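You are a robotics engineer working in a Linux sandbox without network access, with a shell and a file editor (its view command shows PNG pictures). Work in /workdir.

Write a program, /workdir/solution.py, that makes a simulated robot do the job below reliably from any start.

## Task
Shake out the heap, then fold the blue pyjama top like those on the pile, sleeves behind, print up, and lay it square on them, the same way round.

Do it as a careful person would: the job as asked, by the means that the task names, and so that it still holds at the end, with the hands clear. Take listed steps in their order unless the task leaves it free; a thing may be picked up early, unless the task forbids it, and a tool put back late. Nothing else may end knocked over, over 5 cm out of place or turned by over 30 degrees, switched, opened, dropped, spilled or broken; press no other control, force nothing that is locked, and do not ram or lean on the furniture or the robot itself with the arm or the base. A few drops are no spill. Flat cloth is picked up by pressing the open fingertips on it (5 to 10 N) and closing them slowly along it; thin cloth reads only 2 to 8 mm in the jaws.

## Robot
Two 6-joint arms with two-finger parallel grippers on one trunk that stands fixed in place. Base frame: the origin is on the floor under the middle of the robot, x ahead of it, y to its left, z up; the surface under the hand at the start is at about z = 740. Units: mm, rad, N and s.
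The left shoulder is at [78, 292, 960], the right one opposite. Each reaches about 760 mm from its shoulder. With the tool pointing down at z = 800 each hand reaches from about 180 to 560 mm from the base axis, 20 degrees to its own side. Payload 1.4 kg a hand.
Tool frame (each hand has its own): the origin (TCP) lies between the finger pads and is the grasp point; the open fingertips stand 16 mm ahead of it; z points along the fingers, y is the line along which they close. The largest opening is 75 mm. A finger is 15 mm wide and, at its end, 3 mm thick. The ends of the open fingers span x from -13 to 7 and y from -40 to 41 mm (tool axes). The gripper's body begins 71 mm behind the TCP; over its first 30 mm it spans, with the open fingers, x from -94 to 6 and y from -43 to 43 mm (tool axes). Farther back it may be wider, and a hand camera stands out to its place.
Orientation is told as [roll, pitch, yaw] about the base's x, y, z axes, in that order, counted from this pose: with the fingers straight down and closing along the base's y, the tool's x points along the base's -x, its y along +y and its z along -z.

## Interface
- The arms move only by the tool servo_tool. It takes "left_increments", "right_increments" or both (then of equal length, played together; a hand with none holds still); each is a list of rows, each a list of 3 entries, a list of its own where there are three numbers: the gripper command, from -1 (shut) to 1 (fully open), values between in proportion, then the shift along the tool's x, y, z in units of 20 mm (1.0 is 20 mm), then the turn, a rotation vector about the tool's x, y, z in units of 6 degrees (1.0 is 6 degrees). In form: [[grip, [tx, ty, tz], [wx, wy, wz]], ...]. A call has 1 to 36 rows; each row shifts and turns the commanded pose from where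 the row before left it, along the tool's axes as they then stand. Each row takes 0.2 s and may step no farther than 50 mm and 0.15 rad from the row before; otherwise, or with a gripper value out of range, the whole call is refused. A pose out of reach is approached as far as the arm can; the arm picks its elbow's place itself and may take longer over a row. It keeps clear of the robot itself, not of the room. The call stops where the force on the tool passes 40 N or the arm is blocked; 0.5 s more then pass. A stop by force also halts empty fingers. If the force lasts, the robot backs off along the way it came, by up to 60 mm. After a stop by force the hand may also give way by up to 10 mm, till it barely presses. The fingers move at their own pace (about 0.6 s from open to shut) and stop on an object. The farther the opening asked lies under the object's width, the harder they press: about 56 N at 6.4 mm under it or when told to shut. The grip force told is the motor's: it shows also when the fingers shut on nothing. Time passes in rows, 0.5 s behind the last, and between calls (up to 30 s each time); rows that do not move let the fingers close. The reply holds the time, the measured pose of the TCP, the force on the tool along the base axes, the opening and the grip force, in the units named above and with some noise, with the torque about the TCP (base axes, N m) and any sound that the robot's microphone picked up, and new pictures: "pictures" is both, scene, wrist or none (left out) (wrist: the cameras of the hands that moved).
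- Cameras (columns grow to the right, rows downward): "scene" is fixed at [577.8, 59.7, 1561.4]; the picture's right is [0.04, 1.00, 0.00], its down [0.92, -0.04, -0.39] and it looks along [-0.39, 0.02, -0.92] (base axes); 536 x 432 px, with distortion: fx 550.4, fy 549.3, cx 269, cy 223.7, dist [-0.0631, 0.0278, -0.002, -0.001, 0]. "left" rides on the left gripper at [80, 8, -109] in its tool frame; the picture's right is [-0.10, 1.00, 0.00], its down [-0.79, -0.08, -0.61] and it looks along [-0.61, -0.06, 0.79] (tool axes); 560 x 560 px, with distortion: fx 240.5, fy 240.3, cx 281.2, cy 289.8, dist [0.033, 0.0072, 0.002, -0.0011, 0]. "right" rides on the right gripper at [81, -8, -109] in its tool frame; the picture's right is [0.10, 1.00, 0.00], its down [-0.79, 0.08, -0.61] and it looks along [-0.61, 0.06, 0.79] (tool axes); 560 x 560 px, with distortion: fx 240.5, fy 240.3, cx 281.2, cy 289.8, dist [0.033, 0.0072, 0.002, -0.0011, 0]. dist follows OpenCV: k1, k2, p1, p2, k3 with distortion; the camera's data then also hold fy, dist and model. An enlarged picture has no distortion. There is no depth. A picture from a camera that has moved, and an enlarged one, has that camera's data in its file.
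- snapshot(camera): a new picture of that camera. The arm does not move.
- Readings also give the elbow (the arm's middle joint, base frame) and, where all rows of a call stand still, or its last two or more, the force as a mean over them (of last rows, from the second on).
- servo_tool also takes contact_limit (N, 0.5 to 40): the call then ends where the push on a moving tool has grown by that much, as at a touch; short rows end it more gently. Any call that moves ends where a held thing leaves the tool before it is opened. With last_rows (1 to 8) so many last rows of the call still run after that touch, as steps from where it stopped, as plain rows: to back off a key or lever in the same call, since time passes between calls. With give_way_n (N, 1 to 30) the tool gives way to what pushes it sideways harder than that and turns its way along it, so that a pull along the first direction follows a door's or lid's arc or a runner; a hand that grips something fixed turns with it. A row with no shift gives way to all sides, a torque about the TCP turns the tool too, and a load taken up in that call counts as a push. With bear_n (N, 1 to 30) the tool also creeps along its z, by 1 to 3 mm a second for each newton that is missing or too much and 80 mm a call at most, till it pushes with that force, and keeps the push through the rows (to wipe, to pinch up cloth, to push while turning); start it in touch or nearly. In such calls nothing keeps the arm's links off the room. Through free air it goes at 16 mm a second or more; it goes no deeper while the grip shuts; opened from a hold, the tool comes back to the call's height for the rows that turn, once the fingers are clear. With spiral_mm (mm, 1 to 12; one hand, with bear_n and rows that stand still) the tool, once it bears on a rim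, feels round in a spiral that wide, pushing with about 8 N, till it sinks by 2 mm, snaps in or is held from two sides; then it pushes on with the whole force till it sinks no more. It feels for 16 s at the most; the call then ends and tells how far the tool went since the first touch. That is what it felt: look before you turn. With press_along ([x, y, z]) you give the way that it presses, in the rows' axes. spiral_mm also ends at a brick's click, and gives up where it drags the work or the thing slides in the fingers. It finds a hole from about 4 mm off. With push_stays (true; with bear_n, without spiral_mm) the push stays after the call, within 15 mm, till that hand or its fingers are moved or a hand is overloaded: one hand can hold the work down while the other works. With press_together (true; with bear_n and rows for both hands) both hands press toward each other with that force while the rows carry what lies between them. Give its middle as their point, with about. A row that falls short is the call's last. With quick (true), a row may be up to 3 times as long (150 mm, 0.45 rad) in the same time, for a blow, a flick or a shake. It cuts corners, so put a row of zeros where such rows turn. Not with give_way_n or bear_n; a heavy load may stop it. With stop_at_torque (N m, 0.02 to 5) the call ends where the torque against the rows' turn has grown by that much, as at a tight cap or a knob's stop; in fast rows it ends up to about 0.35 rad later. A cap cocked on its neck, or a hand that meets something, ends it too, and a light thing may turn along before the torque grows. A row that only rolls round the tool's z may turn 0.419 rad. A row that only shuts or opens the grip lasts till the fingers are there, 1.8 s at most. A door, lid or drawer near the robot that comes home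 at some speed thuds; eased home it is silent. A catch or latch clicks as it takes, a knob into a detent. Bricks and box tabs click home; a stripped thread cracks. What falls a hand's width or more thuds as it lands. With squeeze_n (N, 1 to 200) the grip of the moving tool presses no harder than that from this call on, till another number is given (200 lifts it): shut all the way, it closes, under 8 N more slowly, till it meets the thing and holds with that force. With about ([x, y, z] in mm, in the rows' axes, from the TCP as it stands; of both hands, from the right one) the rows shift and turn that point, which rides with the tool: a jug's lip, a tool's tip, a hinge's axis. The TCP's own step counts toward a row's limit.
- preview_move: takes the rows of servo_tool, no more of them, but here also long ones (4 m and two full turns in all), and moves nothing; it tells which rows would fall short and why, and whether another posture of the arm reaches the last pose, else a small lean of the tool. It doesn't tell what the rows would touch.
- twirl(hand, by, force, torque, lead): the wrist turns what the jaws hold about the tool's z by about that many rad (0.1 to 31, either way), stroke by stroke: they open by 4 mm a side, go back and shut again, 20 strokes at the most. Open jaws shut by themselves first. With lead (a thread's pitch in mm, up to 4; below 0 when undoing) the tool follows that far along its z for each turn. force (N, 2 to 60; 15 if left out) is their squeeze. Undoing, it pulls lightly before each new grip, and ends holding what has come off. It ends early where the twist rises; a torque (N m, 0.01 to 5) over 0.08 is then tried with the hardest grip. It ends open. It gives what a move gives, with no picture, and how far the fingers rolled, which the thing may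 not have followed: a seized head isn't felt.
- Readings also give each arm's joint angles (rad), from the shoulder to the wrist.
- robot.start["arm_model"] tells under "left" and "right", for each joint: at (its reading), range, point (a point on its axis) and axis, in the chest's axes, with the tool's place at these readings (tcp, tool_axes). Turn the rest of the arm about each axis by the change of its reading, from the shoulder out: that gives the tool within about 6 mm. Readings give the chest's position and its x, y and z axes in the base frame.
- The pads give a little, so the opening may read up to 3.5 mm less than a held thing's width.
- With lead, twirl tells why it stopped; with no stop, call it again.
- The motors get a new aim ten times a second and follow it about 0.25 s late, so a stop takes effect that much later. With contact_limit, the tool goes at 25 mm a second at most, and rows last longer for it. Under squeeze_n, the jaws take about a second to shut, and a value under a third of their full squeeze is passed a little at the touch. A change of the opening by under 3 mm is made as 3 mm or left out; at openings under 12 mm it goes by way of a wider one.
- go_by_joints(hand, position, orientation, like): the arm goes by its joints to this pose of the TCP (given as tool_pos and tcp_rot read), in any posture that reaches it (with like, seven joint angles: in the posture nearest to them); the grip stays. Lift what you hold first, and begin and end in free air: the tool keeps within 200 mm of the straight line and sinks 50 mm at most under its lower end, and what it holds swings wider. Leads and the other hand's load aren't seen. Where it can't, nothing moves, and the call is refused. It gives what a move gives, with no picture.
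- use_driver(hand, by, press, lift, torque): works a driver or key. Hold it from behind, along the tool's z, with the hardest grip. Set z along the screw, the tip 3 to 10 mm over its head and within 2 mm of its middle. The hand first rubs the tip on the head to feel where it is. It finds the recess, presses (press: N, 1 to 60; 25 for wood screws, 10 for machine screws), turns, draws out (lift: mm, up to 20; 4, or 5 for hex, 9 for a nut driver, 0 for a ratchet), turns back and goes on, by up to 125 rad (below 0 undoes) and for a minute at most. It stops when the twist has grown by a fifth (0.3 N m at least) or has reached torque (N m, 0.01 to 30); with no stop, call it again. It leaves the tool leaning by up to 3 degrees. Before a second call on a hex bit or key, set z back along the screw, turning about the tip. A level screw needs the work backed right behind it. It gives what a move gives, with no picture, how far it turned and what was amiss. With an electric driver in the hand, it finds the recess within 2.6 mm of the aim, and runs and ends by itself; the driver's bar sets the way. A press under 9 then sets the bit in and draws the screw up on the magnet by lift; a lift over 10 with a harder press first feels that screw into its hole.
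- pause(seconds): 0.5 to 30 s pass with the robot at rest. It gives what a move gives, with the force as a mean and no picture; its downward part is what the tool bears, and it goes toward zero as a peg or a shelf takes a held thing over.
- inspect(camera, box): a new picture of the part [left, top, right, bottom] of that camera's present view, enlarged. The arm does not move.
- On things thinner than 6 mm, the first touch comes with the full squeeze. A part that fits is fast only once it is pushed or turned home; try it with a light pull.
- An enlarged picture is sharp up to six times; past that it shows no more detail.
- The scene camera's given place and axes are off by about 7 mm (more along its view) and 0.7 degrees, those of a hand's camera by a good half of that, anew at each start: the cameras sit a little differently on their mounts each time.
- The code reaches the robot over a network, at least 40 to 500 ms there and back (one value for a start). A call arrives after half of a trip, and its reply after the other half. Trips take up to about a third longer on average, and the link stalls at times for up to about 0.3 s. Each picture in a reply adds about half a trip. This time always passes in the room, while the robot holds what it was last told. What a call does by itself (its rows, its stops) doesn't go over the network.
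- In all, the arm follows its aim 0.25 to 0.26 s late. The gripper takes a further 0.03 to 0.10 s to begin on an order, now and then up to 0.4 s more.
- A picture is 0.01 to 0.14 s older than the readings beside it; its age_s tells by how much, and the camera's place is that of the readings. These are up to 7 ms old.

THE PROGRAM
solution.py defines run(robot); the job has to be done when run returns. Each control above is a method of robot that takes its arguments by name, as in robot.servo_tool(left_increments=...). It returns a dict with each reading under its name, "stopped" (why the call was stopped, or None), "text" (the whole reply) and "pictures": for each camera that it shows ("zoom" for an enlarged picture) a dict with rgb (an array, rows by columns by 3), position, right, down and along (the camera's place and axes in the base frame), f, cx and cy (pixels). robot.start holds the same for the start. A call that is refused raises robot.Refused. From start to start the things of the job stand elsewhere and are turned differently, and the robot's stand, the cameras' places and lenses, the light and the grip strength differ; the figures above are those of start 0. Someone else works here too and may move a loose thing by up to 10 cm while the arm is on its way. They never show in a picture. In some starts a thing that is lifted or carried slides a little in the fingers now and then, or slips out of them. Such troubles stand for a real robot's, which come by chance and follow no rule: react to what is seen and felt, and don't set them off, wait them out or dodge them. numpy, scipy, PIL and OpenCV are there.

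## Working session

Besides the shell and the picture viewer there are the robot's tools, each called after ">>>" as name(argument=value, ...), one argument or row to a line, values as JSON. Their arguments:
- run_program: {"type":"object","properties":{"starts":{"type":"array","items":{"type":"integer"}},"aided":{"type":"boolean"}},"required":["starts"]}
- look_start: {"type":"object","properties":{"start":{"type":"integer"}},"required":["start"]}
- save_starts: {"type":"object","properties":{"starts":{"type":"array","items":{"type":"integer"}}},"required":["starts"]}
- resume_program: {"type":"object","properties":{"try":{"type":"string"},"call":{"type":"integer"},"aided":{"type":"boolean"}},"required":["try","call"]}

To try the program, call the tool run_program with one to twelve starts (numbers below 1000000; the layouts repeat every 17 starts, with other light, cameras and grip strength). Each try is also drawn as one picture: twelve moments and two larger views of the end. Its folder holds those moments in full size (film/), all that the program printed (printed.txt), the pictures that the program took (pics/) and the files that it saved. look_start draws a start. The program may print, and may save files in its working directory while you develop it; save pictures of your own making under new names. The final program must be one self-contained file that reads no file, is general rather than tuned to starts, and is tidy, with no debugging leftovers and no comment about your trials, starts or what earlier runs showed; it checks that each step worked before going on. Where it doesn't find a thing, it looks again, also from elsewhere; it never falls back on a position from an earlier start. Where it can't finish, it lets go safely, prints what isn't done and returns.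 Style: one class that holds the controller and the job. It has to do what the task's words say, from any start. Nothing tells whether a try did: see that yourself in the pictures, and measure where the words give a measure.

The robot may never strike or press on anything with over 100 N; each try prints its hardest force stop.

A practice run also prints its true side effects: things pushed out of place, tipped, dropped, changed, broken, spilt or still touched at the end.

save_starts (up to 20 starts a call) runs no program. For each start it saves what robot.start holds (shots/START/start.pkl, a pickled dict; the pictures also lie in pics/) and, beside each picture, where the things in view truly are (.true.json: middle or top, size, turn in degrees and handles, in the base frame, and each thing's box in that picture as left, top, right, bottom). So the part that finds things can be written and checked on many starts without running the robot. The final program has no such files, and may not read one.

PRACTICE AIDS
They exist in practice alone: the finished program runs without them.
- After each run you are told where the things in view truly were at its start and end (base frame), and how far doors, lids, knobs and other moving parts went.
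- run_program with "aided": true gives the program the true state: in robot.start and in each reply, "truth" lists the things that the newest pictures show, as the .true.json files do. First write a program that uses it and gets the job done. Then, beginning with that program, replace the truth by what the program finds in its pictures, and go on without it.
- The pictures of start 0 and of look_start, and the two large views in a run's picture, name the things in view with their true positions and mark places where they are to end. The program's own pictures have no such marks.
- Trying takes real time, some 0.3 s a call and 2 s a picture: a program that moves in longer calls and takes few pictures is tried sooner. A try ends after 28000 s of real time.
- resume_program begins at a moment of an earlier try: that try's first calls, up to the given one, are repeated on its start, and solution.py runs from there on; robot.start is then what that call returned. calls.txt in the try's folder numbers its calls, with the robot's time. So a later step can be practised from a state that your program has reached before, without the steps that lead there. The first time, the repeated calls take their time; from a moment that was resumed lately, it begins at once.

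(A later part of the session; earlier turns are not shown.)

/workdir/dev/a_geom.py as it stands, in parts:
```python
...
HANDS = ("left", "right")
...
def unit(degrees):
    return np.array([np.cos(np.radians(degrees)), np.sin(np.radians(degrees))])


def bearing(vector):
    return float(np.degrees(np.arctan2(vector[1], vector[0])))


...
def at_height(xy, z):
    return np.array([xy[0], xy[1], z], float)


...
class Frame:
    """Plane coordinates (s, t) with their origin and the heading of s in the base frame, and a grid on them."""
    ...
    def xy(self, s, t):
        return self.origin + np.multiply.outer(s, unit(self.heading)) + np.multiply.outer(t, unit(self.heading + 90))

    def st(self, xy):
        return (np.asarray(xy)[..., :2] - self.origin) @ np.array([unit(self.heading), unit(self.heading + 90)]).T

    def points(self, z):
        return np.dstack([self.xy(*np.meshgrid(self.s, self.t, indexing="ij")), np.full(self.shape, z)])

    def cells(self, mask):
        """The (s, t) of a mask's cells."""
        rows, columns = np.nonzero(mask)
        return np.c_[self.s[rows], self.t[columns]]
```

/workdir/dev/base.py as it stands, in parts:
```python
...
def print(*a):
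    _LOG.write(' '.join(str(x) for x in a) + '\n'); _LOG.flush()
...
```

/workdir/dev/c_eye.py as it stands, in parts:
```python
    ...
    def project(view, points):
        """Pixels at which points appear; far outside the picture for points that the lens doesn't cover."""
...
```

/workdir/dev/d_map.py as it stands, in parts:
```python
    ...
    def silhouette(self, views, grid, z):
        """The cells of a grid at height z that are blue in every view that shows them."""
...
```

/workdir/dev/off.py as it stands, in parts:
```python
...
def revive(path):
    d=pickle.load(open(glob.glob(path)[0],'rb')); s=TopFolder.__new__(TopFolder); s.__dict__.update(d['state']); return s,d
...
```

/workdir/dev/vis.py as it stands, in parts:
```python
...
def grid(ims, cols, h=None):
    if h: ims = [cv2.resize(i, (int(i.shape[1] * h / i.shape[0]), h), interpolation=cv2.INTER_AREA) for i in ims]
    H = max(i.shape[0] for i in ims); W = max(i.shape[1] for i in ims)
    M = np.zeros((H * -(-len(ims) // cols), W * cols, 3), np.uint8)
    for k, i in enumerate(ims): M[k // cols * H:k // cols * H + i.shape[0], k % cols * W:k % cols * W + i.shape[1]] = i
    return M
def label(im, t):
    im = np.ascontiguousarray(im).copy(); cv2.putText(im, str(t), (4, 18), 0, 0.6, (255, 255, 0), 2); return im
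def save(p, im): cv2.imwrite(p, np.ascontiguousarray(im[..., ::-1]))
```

>>> run_program(
  starts=[3,5,11,14,15,20,22,28,8,13,4,12],
  aided=true,
)

```text
start 3: the program ran to its end; ended at 220 s after 75 calls; force stops 0; side effects: none; picture: runs/015_start3/film.png
truly, at the start (base frame, mm): blue pyjama top middle [360.0, 139.0, 771.0], its own corners (two of the hem, then the upper outer ends) [[291.0, 101.0, 741.0], [354.0, 139.0, 742.0], [447.0, 66.0, 741.0], [280.0, 186.0, 741.0]], the middle of its top edge [447.0, 151.0, 745.0], 21% lying open
truly, at the end (base frame, mm): blue pyjama top middle [359.0, -509.0, 799.0], its own corners (two of the hem, then the upper outer ends) [[422.0, -532.0, 783.0], [279.0, -416.0, 757.0], [398.0, -628.0, 788.0], [442.0, -542.0, 797.0]], the middle of its top edge [450.0, -569.0, 787.0], 29% lying open; folded orange pyjama top middle [375.0, -510.0, 771.0], turned -121.0 degrees; folded green pyjama top middle [374.0, -502.0, 750.0], turned -124.0 degrees

start 5: the program crashed; ended at 166 s after 63 calls; force stops 0; side effects: none; picture: runs/015_start5/film.png
truly, at the start (base frame, mm): blue pyjama top middle [436.0, 78.0, 771.0], its own corners (two of the hem, then the upper outer ends) [[358.0, 70.0, 741.0], [431.0, 80.0, 742.0], [488.0, -23.0, 741.0], [381.0, 153.0, 741.0]], the middle of its top edge [521.0, 55.0, 745.0], 20% lying open
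truly, at the end (base frame, mm): blue pyjama top middle [471.0, -34.0, 750.0], its own corners (two of the hem, then the upper outer ends) [[653.0, -3.0, 757.0], [625.0, -124.0, 764.0], [390.0, -71.0, 758.0], [417.0, -12.0, 750.0]], the middle of its top edge [276.0, 0.0, 742.0], 46% lying open
Traceback (most recent call last):
  File "solution.py", line 681, in run
    s.log('held', s.pinch({h: gp}, opening=V['topen'], depth=14)); spin = wrap(bearing(gp[1][:, 1]) - 90 - F.heading); s.log('spin', spin)
                  ~~~~~~~^^^^^^^^^^^^^^^^^^^^^^^^^^^^^^^^^^^^^^^
  File "solution.py", line 536, in pinch
    if not self.move({hand: self.raised(pose, hover) for hand, pose in grasps.items()}, by_joints=True):
                            ~~~~~~~~~~~^^^^^^^^^^^^^
  File "solution.py", line 499, in raised
    return pose[0] + UP * height, pose[1]
           ~~~~^^^
TypeError: 'NoneType' object is not subscriptable

start 11: the program ran to its end; ended at 169 s after 74 calls; force stops 0; side effects: none; picture: runs/015_start11/film.png
truly, at the start (base frame, mm): blue pyjama top middle [452.0, 57.0, 771.0], its own corners (two of the hem, then the upper outer ends) [[374.0, 61.0, 741.0], [447.0, 60.0, 742.0], [489.0, -50.0, 741.0], [409.0, 140.0, 741.0]], the middle of its top edge [533.0, 22.0, 745.0], 21% lying open
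truly, at the end (base frame, mm): blue pyjama top middle [456.0, -572.0, 791.0], its own corners (two of the hem, then the upper outer ends) [[516.0, -628.0, 783.0], [400.0, -609.0, 792.0], [546.0, -583.0, 783.0], [451.0, -430.0, 742.0]], the middle of its top edge [574.0, -553.0, 744.0], 31% lying open; folded orange pyjama top middle [456.0, -610.0, 771.0], turned -63.0 degrees; folded green pyjama top middle [453.0, -611.0, 750.0], turned -65.0 degrees

start 14: the program ran to its end; ended at 157 s after 63 calls; force stops 0; side effects: none; picture: runs/015_start14/film.png
truly, at the start (base frame, mm): blue pyjama top middle [373.0, 100.0, 771.0], its own corners (two of the hem, then the upper outer ends) [[295.0, 90.0, 741.0], [367.0, 102.0, 742.0], [428.0, 1.0, 741.0], [315.0, 173.0, 741.0]], the middle of its top edge [459.0, 79.0, 745.0], 20% lying open
truly, at the end (base frame, mm): blue pyjama top middle [480.0, -665.0, 802.0], its own corners (two of the hem, then the upper outer ends) [[369.0, -626.0, 791.0], [567.0, -716.0, 790.0], [547.0, -799.0, 776.0], [604.0, -645.0, 788.0]], the middle of its top edge [556.0, -677.0, 796.0], 28% lying open; folded orange pyjama top middle [480.0, -676.0, 771.0], turned -114.0 degrees; folded green pyjama top middle [478.0, -667.0, 750.0], turned -117.0 degrees

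start 15: the program ran to its end; ended at 215 s after 76 calls; force stops 0; side effects: none; picture: runs/015_start15/film.png
truly, at the start (base frame, mm): blue pyjama top middle [399.0, 142.0, 771.0], its own corners (two of the hem, then the upper outer ends) [[324.0, 163.0, 741.0], [395.0, 146.0, 742.0], [411.0, 29.0, 741.0], [375.0, 232.0, 741.0]], the middle of its top edge [470.0, 90.0, 745.0], 20% lying open
truly, at the end (base frame, mm): blue pyjama top middle [428.0, -646.0, 800.0], its own corners (two of the hem, then the upper outer ends) [[520.0, -656.0, 785.0], [451.0, -665.0, 783.0], [513.0, -741.0, 760.0], [415.0, -616.0, 806.0]], the middle of its top edge [533.0, -669.0, 796.0], 24% lying open; folded orange pyjama top middle [409.0, -653.0, 771.0], turned -103.0 degrees; folded green pyjama top middle [407.0, -652.0, 750.0], turned -106.0 degrees

start 20: the program crashed; ended at 33 s after 14 calls; force stops 0; side effects: none; picture: runs/015_start20/film.png
truly, at the start (base frame, mm): blue pyjama top middle [360.0, 139.0, 771.0], its own corners (two of the hem, then the upper outer ends) [[291.0, 101.0, 741.0], [354.0, 139.0, 742.0], [447.0, 66.0, 741.0], [280.0, 186.0, 741.0]], the middle of its top edge [447.0, 151.0, 745.0], 21% lying open
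truly, at the end (base frame, mm): blue pyjama top middle [343.0, 131.0, 767.0], its own corners (two of the hem, then the upper outer ends) [[287.0, 84.0, 741.0], [346.0, 131.0, 744.0], [454.0, 83.0, 741.0], [260.0, 170.0, 741.0]], the middle of its top edge [435.0, 163.0, 746.0], 22% lying open
Traceback (most recent call last):
  File "solution.py", line 659, in run
    held = s.pinch(s.touching_both(o), opening=V['hopen1']); s.log('held', held)
  File "solution.py", line 534, in pinch
    for hand in grasps:
                ^^^^^^
TypeError: 'NoneType' object is not iterable

start 22: the program ran to its end; ended at 57 s after 17 calls; force stops 0; side effects: pyjama top is still touched; picture: runs/015_start22/film.png
truly, at the start (base frame, mm): blue pyjama top middle [436.0, 78.0, 771.0], its own corners (two of the hem, then the upper outer ends) [[358.0, 70.0, 741.0], [431.0, 80.0, 742.0], [488.0, -23.0, 741.0], [381.0, 153.0, 741.0]], the middle of its top edge [521.0, 55.0, 745.0], 20% lying open
truly, at the end (base frame, mm): blue pyjama top middle [387.0, -24.0, 760.0], its own corners (two of the hem, then the upper outer ends) [[342.0, -9.0, 741.0], [374.0, -59.0, 742.0], [363.0, -203.0, 747.0], [341.0, 92.0, 746.0]], the middle of its top edge [460.0, -24.0, 742.0], 25% lying open

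start 28: the program ran to its end; ended at 201 s after 75 calls; force stops 0; side effects: none; picture: runs/015_start28/film.png
truly, at the start (base frame, mm): blue pyjama top middle [452.0, 57.0, 771.0], its own corners (two of the hem, then the upper outer ends) [[374.0, 61.0, 741.0], [447.0, 60.0, 742.0], [489.0, -50.0, 741.0], [409.0, 140.0, 741.0]], the middle of its top edge [533.0, 22.0, 745.0], 21% lying open
truly, at the end (base frame, mm): blue pyjama top middle [415.0, -619.0, 795.0], its own corners (two of the hem, then the upper outer ends) [[372.0, -637.0, 821.0], [355.0, -642.0, 826.0], [533.0, -578.0, 811.0], [566.0, -549.0, 773.0]], the middle of its top edge [498.0, -565.0, 794.0], 25% lying open; folded orange pyjama top middle [456.0, -610.0, 771.0], turned -63.0 degrees; folded green pyjama top middle [453.0, -611.0, 750.0], turned -65.0 degrees

start 8: the program ran to its end; ended at 158 s after 62 calls; force stops 0; side effects: none; picture: runs/015_start8/film.png
truly, at the start (base frame, mm): blue pyjama top middle [493.0, 34.0, 771.0], its own corners (two of the hem, then the upper outer ends) [[421.0, 4.0, 741.0], [488.0, 35.0, 742.0], [572.0, -48.0, 741.0], [419.0, 90.0, 741.0]], the middle of its top edge [582.0, 36.0, 745.0], 21% lying open
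truly, at the end (base frame, mm): blue pyjama top middle [517.0, -571.0, 802.0], its own corners (two of the hem, then the upper outer ends) [[389.0, -620.0, 808.0], [551.0, -589.0, 786.0], [655.0, -542.0, 763.0], [580.0, -474.0, 772.0]], the middle of its top edge [543.0, -512.0, 790.0], 25% lying open; folded orange pyjama top middle [491.0, -574.0, 771.0], turned -64.0 degrees; folded green pyjama top middle [487.0, -574.0, 750.0], turned -66.0 degrees

start 13: the program ran to its end; ended at 195 s after 74 calls; force stops 0; side effects: none; picture: runs/015_start13/film.png
truly, at the start (base frame, mm): blue pyjama top middle [455.0, 94.0, 771.0], its own corners (two of the hem, then the upper outer ends) [[377.0, 92.0, 741.0], [450.0, 96.0, 742.0], [499.0, -11.0, 741.0], [407.0, 173.0, 741.0]], the middle of its top edge [538.0, 63.0, 745.0], 21% lying open
truly, at the end (base frame, mm): blue pyjama top middle [492.0, -625.0, 802.0], its own corners (two of the hem, then the upper outer ends) [[393.0, -693.0, 819.0], [522.0, -591.0, 783.0], [620.0, -668.0, 775.0], [571.0, -488.0, 785.0]], the middle of its top edge [563.0, -598.0, 784.0], 26% lying open; folded orange pyjama top middle [501.0, -613.0, 771.0], turned -68.0 degrees; folded green pyjama top middle [498.0, -611.0, 750.0], turned -70.0 degrees

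start 4: the program ran to its end; ended at 194 s after 75 calls; force stops 0; side effects: none; picture: runs/015_start4/film.png
truly, at the start (base frame, mm): blue pyjama top middle [475.0, 56.0, 771.0], its own corners (two of the hem, then the upper outer ends) [[398.0, 42.0, 741.0], [470.0, 58.0, 742.0], [536.0, -40.0, 741.0], [414.0, 126.0, 741.0]], the middle of its top edge [562.0, 40.0, 745.0], 21% lying open
truly, at the end (base frame, mm): blue pyjama top middle [504.0, -546.0, 780.0], its own corners (two of the hem, then the upper outer ends) [[305.0, -564.0, 792.0], [473.0, -683.0, 792.0], [517.0, -469.0, 750.0], [534.0, -534.0, 774.0]], the middle of its top edge [643.0, -469.0, 742.0], 33% lying open; folded orange pyjama top middle [423.0, -600.0, 771.0], turned -116.0 degrees; folded green pyjama top middle [421.0, -591.0, 750.0], turned -118.0 degrees

start 12: the program crashed; ended at 40 s after 14 calls; force stops 0; side effects: none; picture: runs/015_start12/film.png
truly, at the start (base frame, mm): blue pyjama top middle [547.0, 114.0, 771.0], its own corners (two of the hem, then the upper outer ends) [[469.0, 103.0, 741.0], [541.0, 116.0, 742.0], [603.0, 16.0, 741.0], [488.0, 186.0, 741.0]], the middle of its top edge [633.0, 95.0, 745.0], 20% lying open
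truly, at the end (base frame, mm): blue pyjama top middle [406.0, 31.0, 760.0], its own corners (two of the hem, then the upper outer ends) [[526.0, 48.0, 744.0], [491.0, -38.0, 742.0], [369.0, -129.0, 758.0], [365.0, 124.0, 752.0]], the middle of its top edge [486.0, -6.0, 754.0], 28% lying open
Traceback (most recent call last):
  File "solution.py", line 659, in run
    held = s.pinch(s.touching_both(o), opening=V['hopen1']); s.log('held', held)
  File "solution.py", line 534, in pinch
    for hand in grasps:
                ^^^^^^
TypeError: 'NoneType' object is not iterable
```

```bash
cd /workdir; OMP_NUM_THREADS=1 python3 dev/stage.py 015 3,5,11,14,15 flat,side,hem,end 2.4 7; cp tmp/a.png tmp/b.png; OMP_NUM_THREADS=1 python3 dev/stage.py 015 28,8,13,4 flat,side,hem,end 2.4 7; cp tmp/a.png tmp/c.png; grep -H "meet\|reach\|UNRE\|held\|width" runs/015_start*/log.txt | cut -c10-190 | grep -v "'left', 'right'"
```

```text
start11/log.txt:width 420 272.7671888127501
start11/log.txt:width 136.30122723077557 129.9678277960757
start11/log.txt:held ['right']
start12/log.txt:width 420 337.2587725317969
start13/log.txt:width 420 395.92528544718255
start13/log.txt:width 264.0 244.53740235171406
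start13/log.txt:t 100.5 real 459 ['stopped in row 3 (left hand): the held thing left the tool; the commanded pose is now the measured one'] | l [351 -85 772] e[ -3 219  49] F[1 0 0]
start13/log.txt:t 120.4 real 524 ['stopped in row 6 (right hand): the held thing left the tool; the commanded pose is now the measured one'] | r [613 -85 773] e[-4 -7  5] F[0 0 0] g
start13/log.txt:t 138.3 real 583 ['stopped in row 4 (right hand): the held thing left the tool; the commanded pose is now the measured one'] | r [359 -15 772] e[   2 -208   44] F[-1
start13/log.txt:held ['right']
start14/log.txt:width 420 412.1365956696235
start14/log.txt:width 460 447.7830170631435
start14/log.txt:width 500 477.8263301759274
start14/log.txt:width 269.73832986296037 251.34106512866003
start14/log.txt:held ['right']
start15/log.txt:width 420 408.6620559423338
start15/log.txt:width 460 445.4849913167093
start15/log.txt:width 500 467.11362466247755
start15/log.txt:width 263.55078386784766 246.43841682687872
start15/log.txt:held ['right']
start20/log.txt:t 16.5 real 24 ['left hand out of reach, approached as far as the arm can: row 11 (row 11: the arm would meet the other arm; short by 5.0 mm and 0.017 rad)'] | l [27
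start20/log.txt:held []
start20/log.txt:width 420 411.5985885116637
start20/log.txt:width 460 450.6401907314502
start20/log.txt:width 500 491.4613474201135
start22/log.txt:width 420 299.41533898991315
start22/log.txt:held ['left']
start28/log.txt:width 420 398.4243617107008
start28/log.txt:width 460 416.69911806919964
start28/log.txt:width 276.12027356065903 256.64126852160916
start28/log.txt:held ['right']
start3/log.txt:width 420 407.97140505736127
start3/log.txt:width 460 437.1696540683558
start3/log.txt:width 258.0080643850115 239.43858582160058
start3/log.txt:held ['right']
start4/log.txt:width 420 399.40430578929045
start4/log.txt:width 460 423.9113524237858
start4/log.txt:width 232.03603311174518 214.52929927097648
start4/log.txt:held ['right']
start5/log.txt:width 420 394.4884904878478
start5/log.txt:width 262.64203925712764 247.56000447066907
start8/log.txt:width 420 398.44907018081085
start8/log.txt:width 460 418.02989818077356
start8/log.txt:width 254.0327846827143 237.67108471080525
start8/log.txt:held ['right']
```

View /workdir/tmp/b.png

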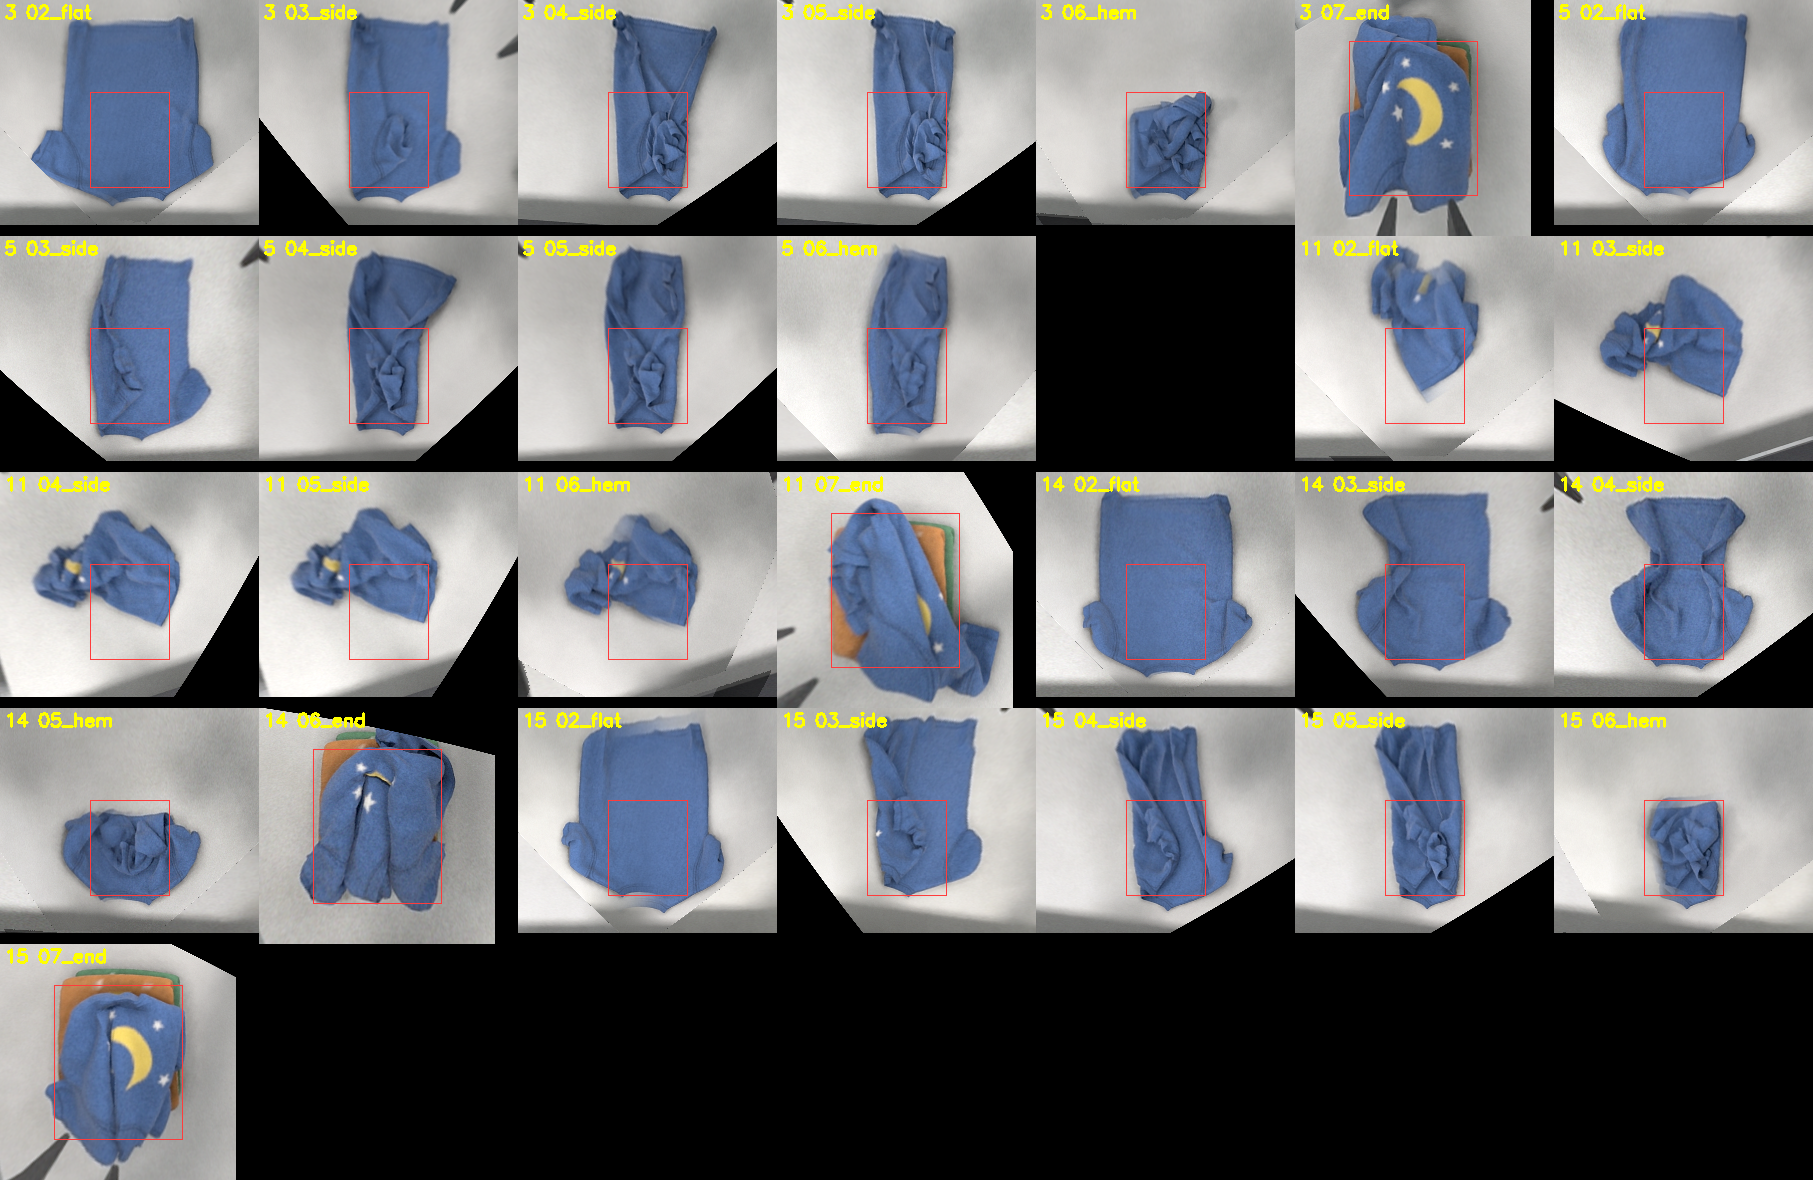

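View /workdir/tmp/c.png

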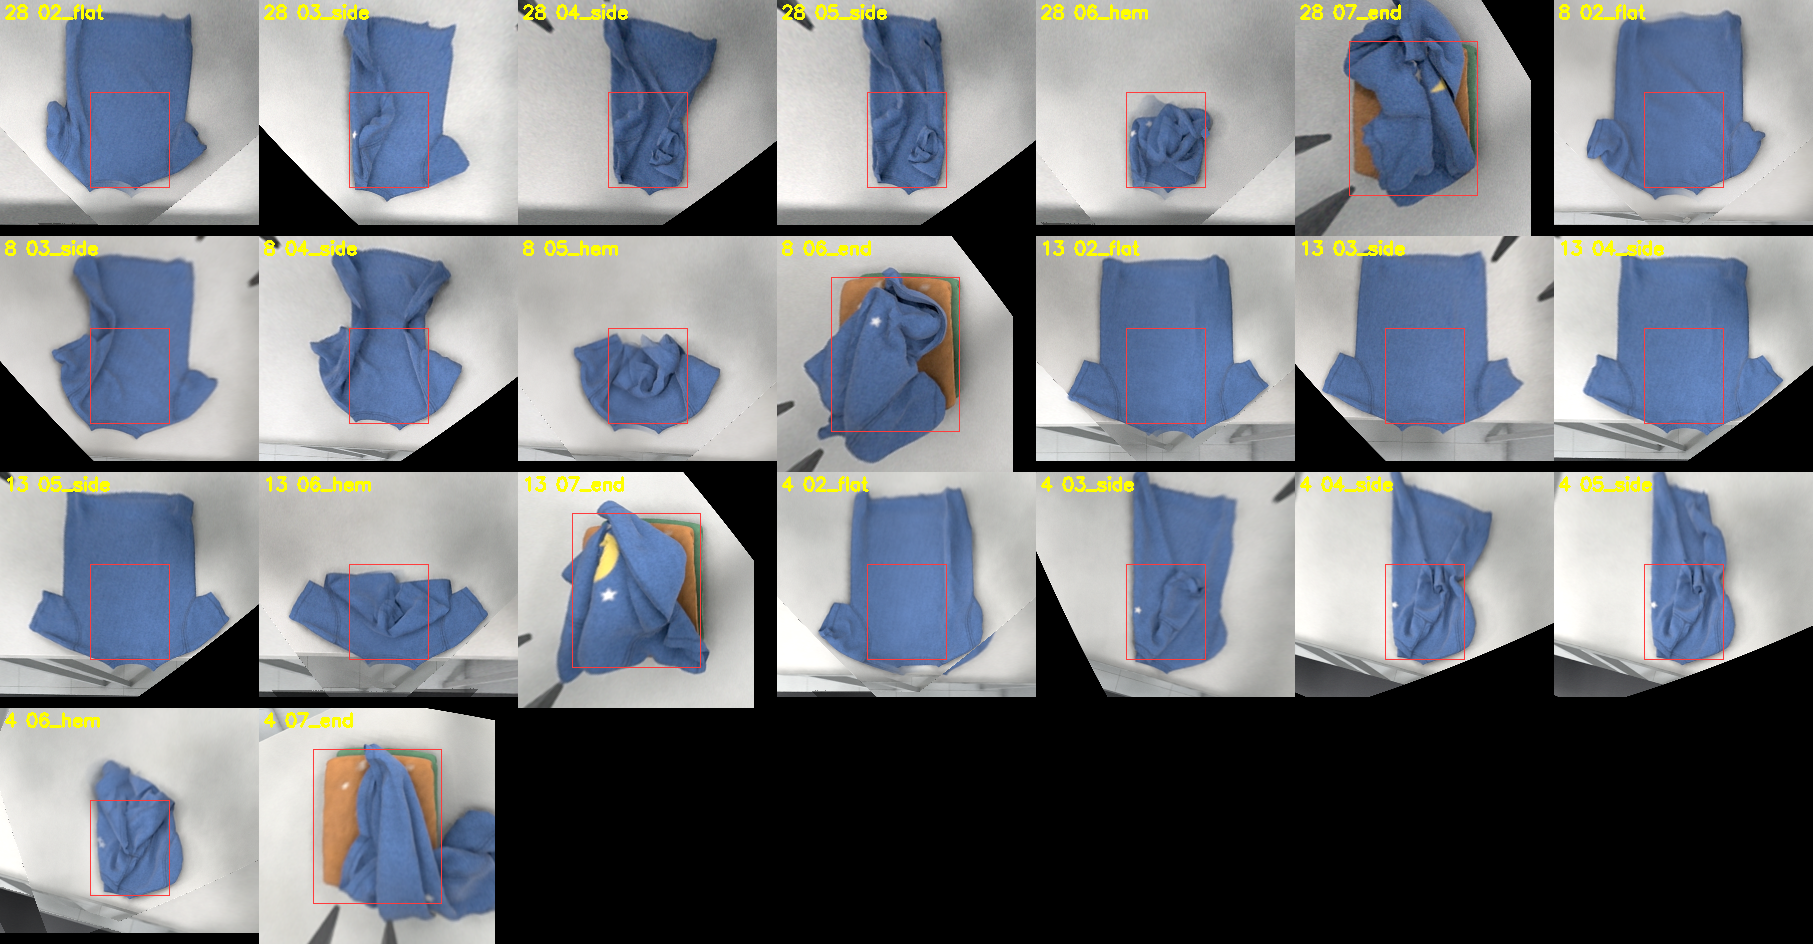

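```bash
cd /workdir
for k in 3 5 15 13; do grep "   T " runs/015_start$k/log.txt | python3 -c "
import sys
print([(d.get('top_z'),d.get('lies_open')) for d in (eval(l[4:]) for l in sys.stdin)])"; done; grep "   T " runs/015_start13/log.txt | sed -n 2p; grep "   T " runs/015_start3/log.txt | tail -1; grep -h "fit" -A1 runs/015_start{13,3}/log.txt | cut -c1-250; OMP_NUM_THREADS=1 python3 dev/stage.py 015 3,5 side 0.95 3
```

```text
[(780.0, 0.62), (767.0, 0.9), (780.0, 0.65), (786.0, 0.52), (785.0, 0.49), (809.0, 0.24), (837.0, 0.29)]
[(778.0, 0.59), (771.0, 0.83), (787.0, 0.64), (787.0, 0.48), (786.0, 0.45), (783.0, 0.46)]
[(774.0, 0.66), (777.0, 0.86), (777.0, 0.64), (778.0, 0.52), (786.0, 0.46), (812.0, 0.24), (834.0, 0.24)]
[(777.0, 0.6), (761.0, 0.95), (762.0, 0.96), (763.0, 0.95), (763.0, 0.96), (792.0, 0.5), (843.0, 0.26)]
   T {'centre': [441.0, -45.0, 744.0], 'corners': [[648.0, -192.0, 743.0], [662.0, 107.0, 742.0], [328.0, 197.0, 746.0], [279.0, -197.0, 746.0]], 'top_z': 761.0, 'own_corners': [[662.0, 107.0, 742.0], [652.0, -171.0, 742.0], [352.0, -270.0, 748.0], [321.0, 188.0, 747.0]], 'lies_open': 0.95, 'neck': [252.0, -57.0, 727.0]}
   T {'centre': [359.0, -509.0, 799.0], 'corners': [[401.0, -638.0, 794.0], [506.0, -497.0, 784.0], [269.0, -410.0, 751.0], [212.0, -500.0, 790.0]], 'top_z': 837.0, 'own_corners': [[422.0, -532.0, 783.0], [279.0, -416.0, 757.0], [398.0, -628.0, 788.0], [442.0, -542.0, 797.0]], 'lies_open': 0.29, 'neck': [450.0, -569.0, 787.0]}
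fit [-5.2 -8.3  1.2] res [ 14   7  15   7  15   7  15   7  16   8  14   8  16   8  15   9  17   9  18  11  -6 -11  -6  -5  -7  -8  -6  -7  -5  -3  -1  -2  -3  -9 -17 -18 -19 -20 -20 -13 -13 -12 -12 -11]
t 73.0 real 366  | r [ 290 -300 1090] e[-3  2 -1] F[1 2 2] g25.4
--
fit [ -6.  -21.4   3.3] res [ 17   9  15  12  17  13  14  14  15  15  14  14  15  17  14  15  15  19  14  21   1  -7  -3  -1  -4  -6  -7  -8 -10  -9 -10  -9 -20   0 -13 -15 -17 -19 -21 -16 -15 -13 -12 -11]
t 79.8 real 413  | r [ 290 -300 1090] e[0 1 3] F[1 1 2] g25.5
```

View /workdir/tmp/a.png

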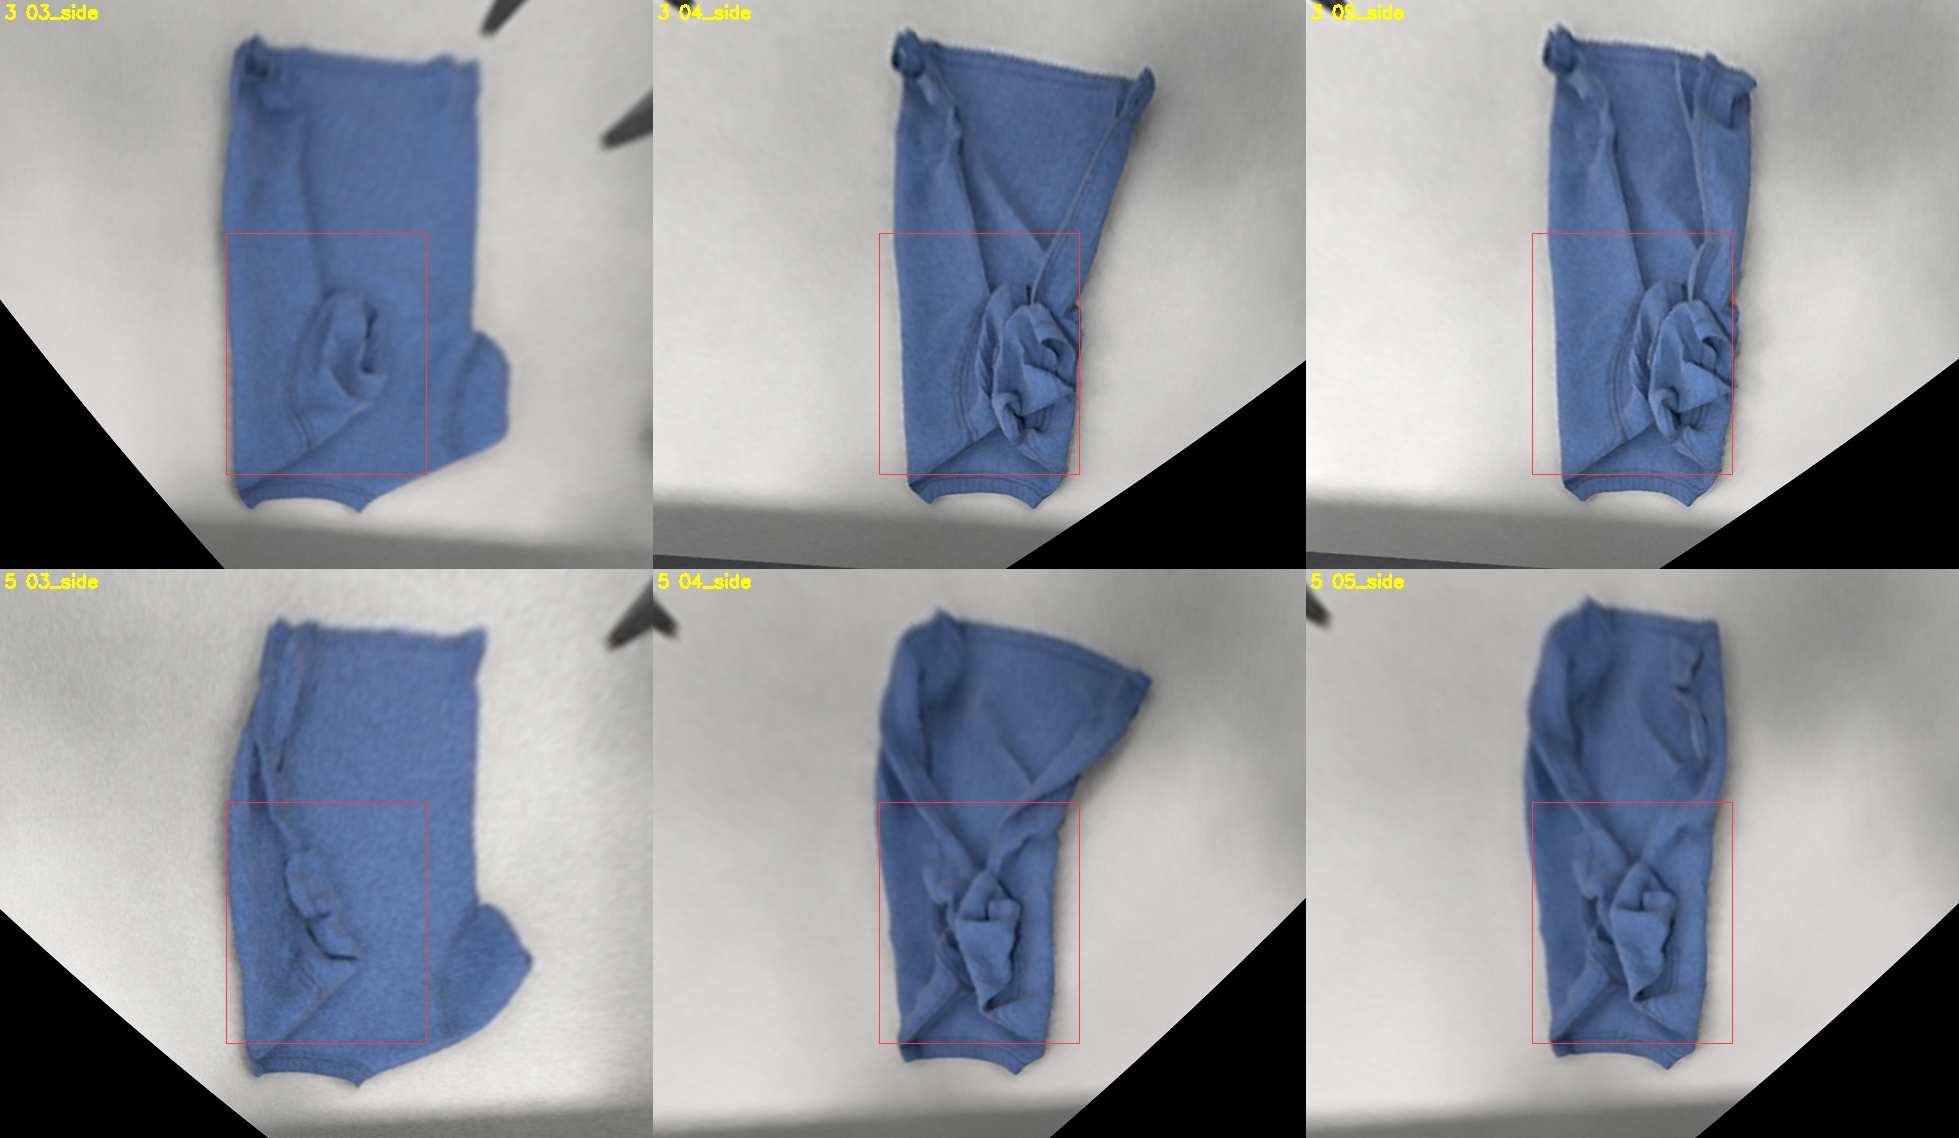

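```bash
cd /workdir; cat > tmp/v3.py <<'E'
exec(open('/workdir/dev/off.py').read())
ims=[]
for k in (5,11,3):
    s,d=revive(f'tmp/sv{k}.pkl'); views=[v for v in d['views'] if v['camera']!='scene']
    g = Frame((450, 0), 0, (-350, 350), (-550, 450)); P = g.cells(s.silhouette(views[2:], g, 744))
    H = cv2.convexHull(P.astype(np.float32))[:, 0]; D = np.linalg.norm(H[:, None] - H, axis=2); i, j = np.unravel_index(D.argmax(), D.shape)
    ends = sorted([g.xy(*H[i]), g.xy(*H[j])], key=lambda p: -p[1]); a = bearing(ends[0] - ends[1])
    G=Frame((ends[0]+ends[1])/2,a-90,(-130,130),(-150,150),0.5)
    T=[t for T in d['truths'] for t in T if t['name'].startswith('blue')][0]
    print(k,a,np.linalg.norm(ends[0]-ends[1]),G.st(np.array(T['own_corners'])).round().tolist())
    for cam in ('left','right'):
        v=min([v for v in views if v['camera']==cam and s.project(v,at_height(G.origin,750))[0]>0],key=lambda v:np.linalg.norm(v['position'][:2]-G.origin))
        im=(cv2.remap(v['rgb'],*s.project(v,G.points(746)),cv2.INTER_CUBIC).clip(0,2)**.8*290).clip(0,255).astype(np.uint8)
        c=lambda p:(int((G.st(p)[1]+150)/.5),int((G.st(p)[0]+130)/.5))
        for p in T['own_corners']: cv2.circle(im,c(np.array(p)),5,(255,0,0),2)
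        for p in (ends[0]-14*unit(a),ends[1]+20*unit(a)): cv2.circle(im,c(p),5,(255,255,0),2)
        ims.append(label(im[::-1,::-1],f'{k} {cam}'))
save('tmp/b.png',grid(ims[::2]+ims[1::2],3))
E
OMP_NUM_THREADS=1 python3 tmp/v3.py; for k in 11 12 22 15 14 3; do sed -n 5,9p runs/015_start$k/log.txt | grep "gap\|g[0-9]\.[0-9] |" | cut -c1-200; done
```

```text
5 119.24882633654695 229.22478051031044 [[-66.0, 34.0], [3.0, 7.0], [2.0, -110.0], [-5.0, 96.0]]
11 114.31930861118292 228.25424421026653 [[-65.0, 52.0], [1.0, 22.0], [-6.0, -96.0], [-1.0, 110.0]]
3 145.46533842860066 225.78751072634643 [[-61.0, 41.0], [6.0, 10.0], [-1.0, -108.0], [3.0, 98.0]]
gap 41.40682085279809 closing [0, -10]
t 21.4 real 55  | l [411 134 743] e[ 4  0 17] F[-3  3  8] g2.6 | r [505 -46 743] e[ 6 -1 14] F[1 0 3] g3.7
gap 100.81448268168245 closing [0, -50]
t 25.2 real 80  | l [483 190 742] e[ 5 -1 18] F[-2  0  6] g3.5 | r [592   6 742] e[ 5  4 17] F[-2 -1  4] g2.1
gap 44.4456050351487 closing [0, 0]
t 26.7 real 137  | l [382 170 743] e[ 1 -5 18] F[-2  1 11] g5.1 | r [487 -11 742] e[10  3 16] F[2 1 4] g3.1
gap 27.397542977123152 closing [0, 0]
t 27.0 real 106  | l [381 241 744] e[ 3 -1 12] F[-3  0  9] g4.0 | r [413  42 740] e[ 4  2 22] F[1 1 7] g4.0
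gap 51.344934827871015 closing [-40, 0]
t 21.1 real 57  | l [307 183 745] e[ 7 -1 13] F[-2  0 13] g2.3 | r [416  -5 742] e[10  5 17] F[-1 -2  5] g2.3
gap 63.59296439089519 closing [0, -40]
t 26.6 real 113  | l [269 185 747] e[ 0 -3 11] F[-2  0 14] g4.6 | r [442  72 743] e[ 6  3 16] F[1 2 5] g2.7
```

View /workdir/tmp/b.png

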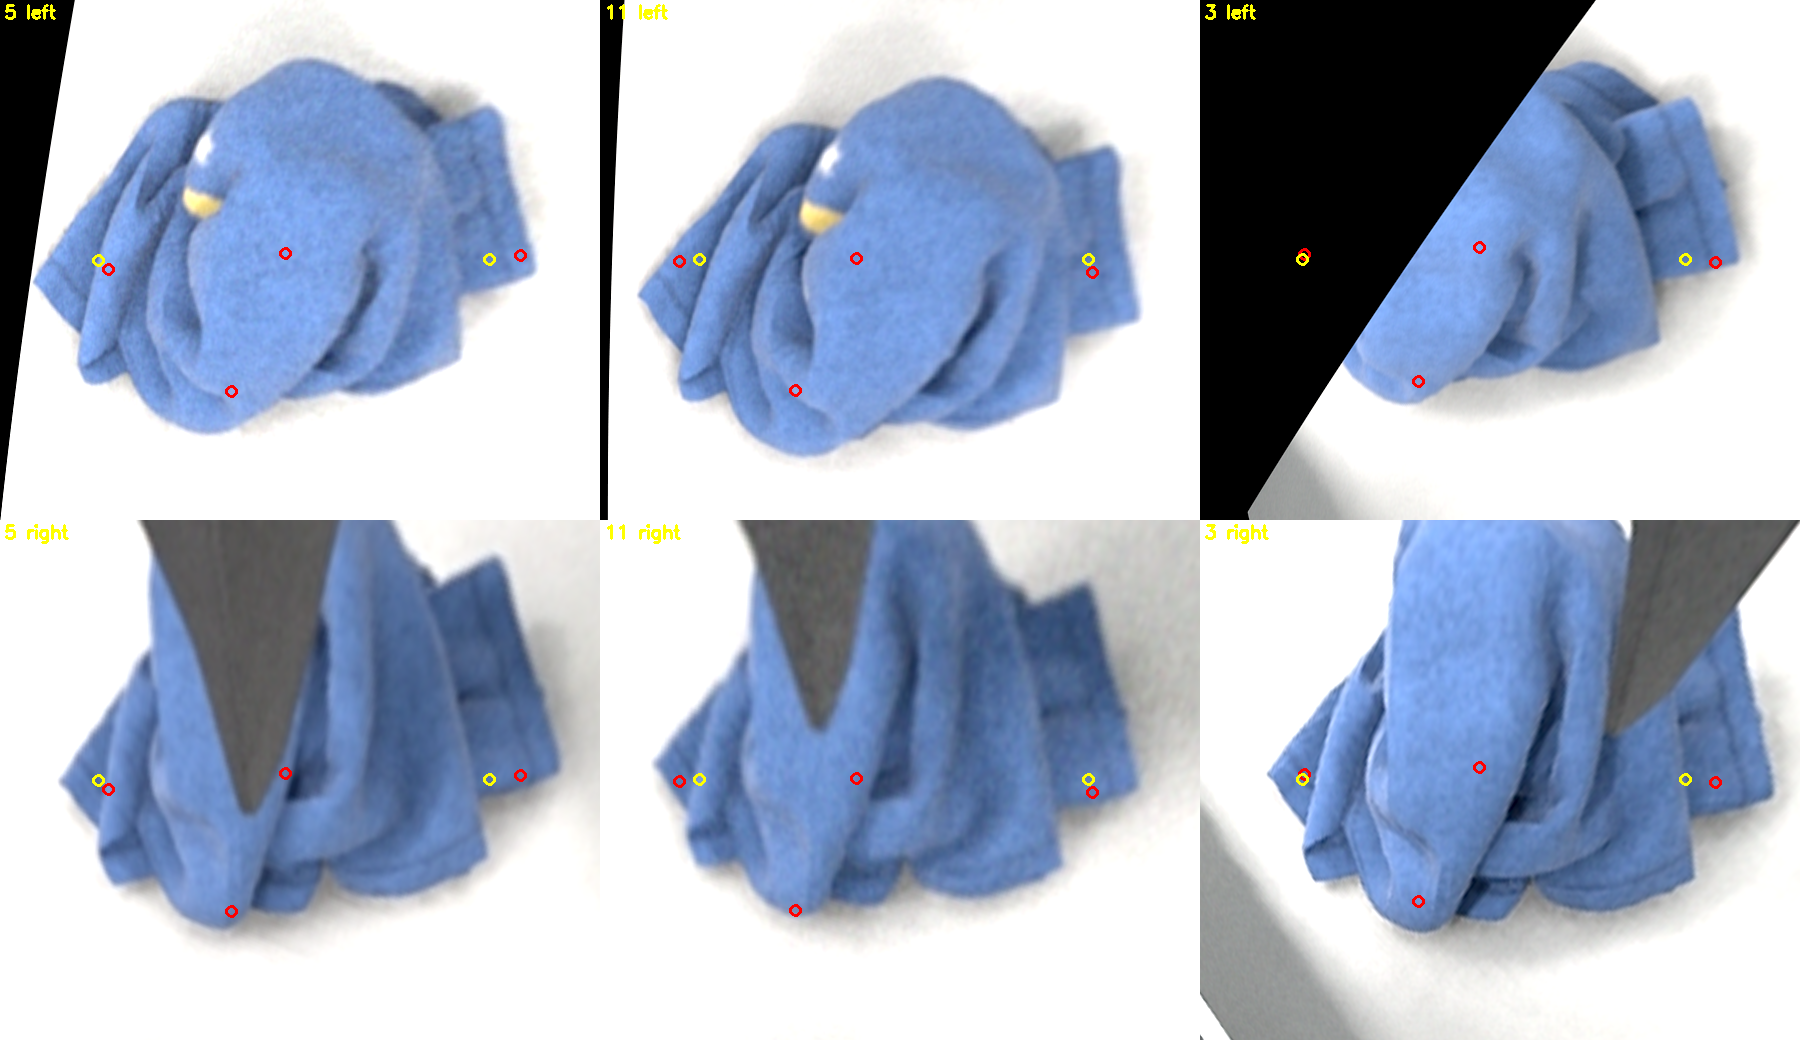

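```bash
cd /workdir; cat > tmp/v4.py <<'E'
exec(open('/workdir/dev/off.py').read())
# fingertip positions in the survey pictures
out={h:[] for h in HANDS}; ims=[]
for k in range(17):
    s,d=revive(f'tmp/sv{k}.pkl')
    for h in HANDS:
        vs=[v for v in d['views'] if v['camera']==h]
        g=np.max([cv2.GaussianBlur(v['rgb'].mean(2),(0,0),0.6) for v in vs],axis=0)
        v=dict(vs[0],position=vs[0]['seat'][0],rotation=vs[0]['seat'][1])
        r=[]
        for y in (-39,39):
            G=Frame((0,0),0,(-35,30),(y-18,y+18),0.25); im=cv2.remap(g,*s.project(v,G.points(16)),cv2.INTER_LINEAR)
            if k<4: ims.append((im*200).clip(0,255).astype(np.uint8)[...,None].repeat(3,2))
            m=im<(np.percentile(im,3)+np.percentile(im,80))/2; P=G.cells(m); tip=P[P[:,0]>P[:,0].max()-2].mean(0); r+=list(tip)
        out[h].append(r)
for h in HANDS: print(h); print(np.array(out[h])); print(np.mean(out[h],0),np.std(out[h],0))
save('tmp/b.png',grid(ims,8))
E
OMP_NUM_THREADS=1 python3 tmp/v4.py
```

```text
left
[[  0.7 -37.1   0.7  43.3]
 [ 10.7 -39.   10.2  39.5]
 [  3.9 -40.9   3.   40.3]
 [  8.  -38.3   8.2  43. ]
 [  3.7 -46.5   3.5  37. ]
 [  6.2 -40.2   5.9  39.9]
 [  3.9 -46.1   4.   33.5]
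 [  5.5 -38.2   4.7  41.5]
 [  6.4 -43.8   6.5  38.7]
 [  4.4 -37.3   4.7  40.8]
 [  6.5 -40.    6.4  38.1]
 [  5.2 -41.6   5.2  36.6]
 [  5.7 -41.6   6.4  35.4]
 [  7.2 -44.8   7.4  33.1]
 [  3.7 -36.6   2.7  44.3]
 [  1.2 -41.3   1.   35.6]
 [  1.7 -38.7   1.7  37.9]]
[  5.  -40.7   4.8  38.7] [2.5 3.  2.5 3.2]
right
[[ 10.7 -45.1  10.4  35.7]
 [  5.  -46.6   5.7  32. ]
 [  2.5 -41.6   3.4  36.6]
 [  3.9 -42.3   4.4  40.7]
 [  5.7 -40.2   5.9  35. ]
 [  3.7 -42.6   3.9  38.7]
 [  7.5 -40.6   7.7  39.2]
 [  7.7 -35.2   7.7  40.8]
 [  2.7 -37.5   3.2  37.8]
 [  5.9 -35.8   6.2  41.5]
 [  0.7 -44.2   0.9  34.4]
 [ -1.5 -36.   -1.   41.5]
 [  3.2 -42.4   3.7  39.8]
 [  4.9 -39.4   5.2  39.6]
 [  9.9 -39.9  10.2  44. ]
 [  3.7 -34.4   4.2  46.4]
 [ 10.  -38.6   9.9  41. ]]
[  5.1 -40.1   5.4  39.1] [3.2 3.5 3.  3.5]
```

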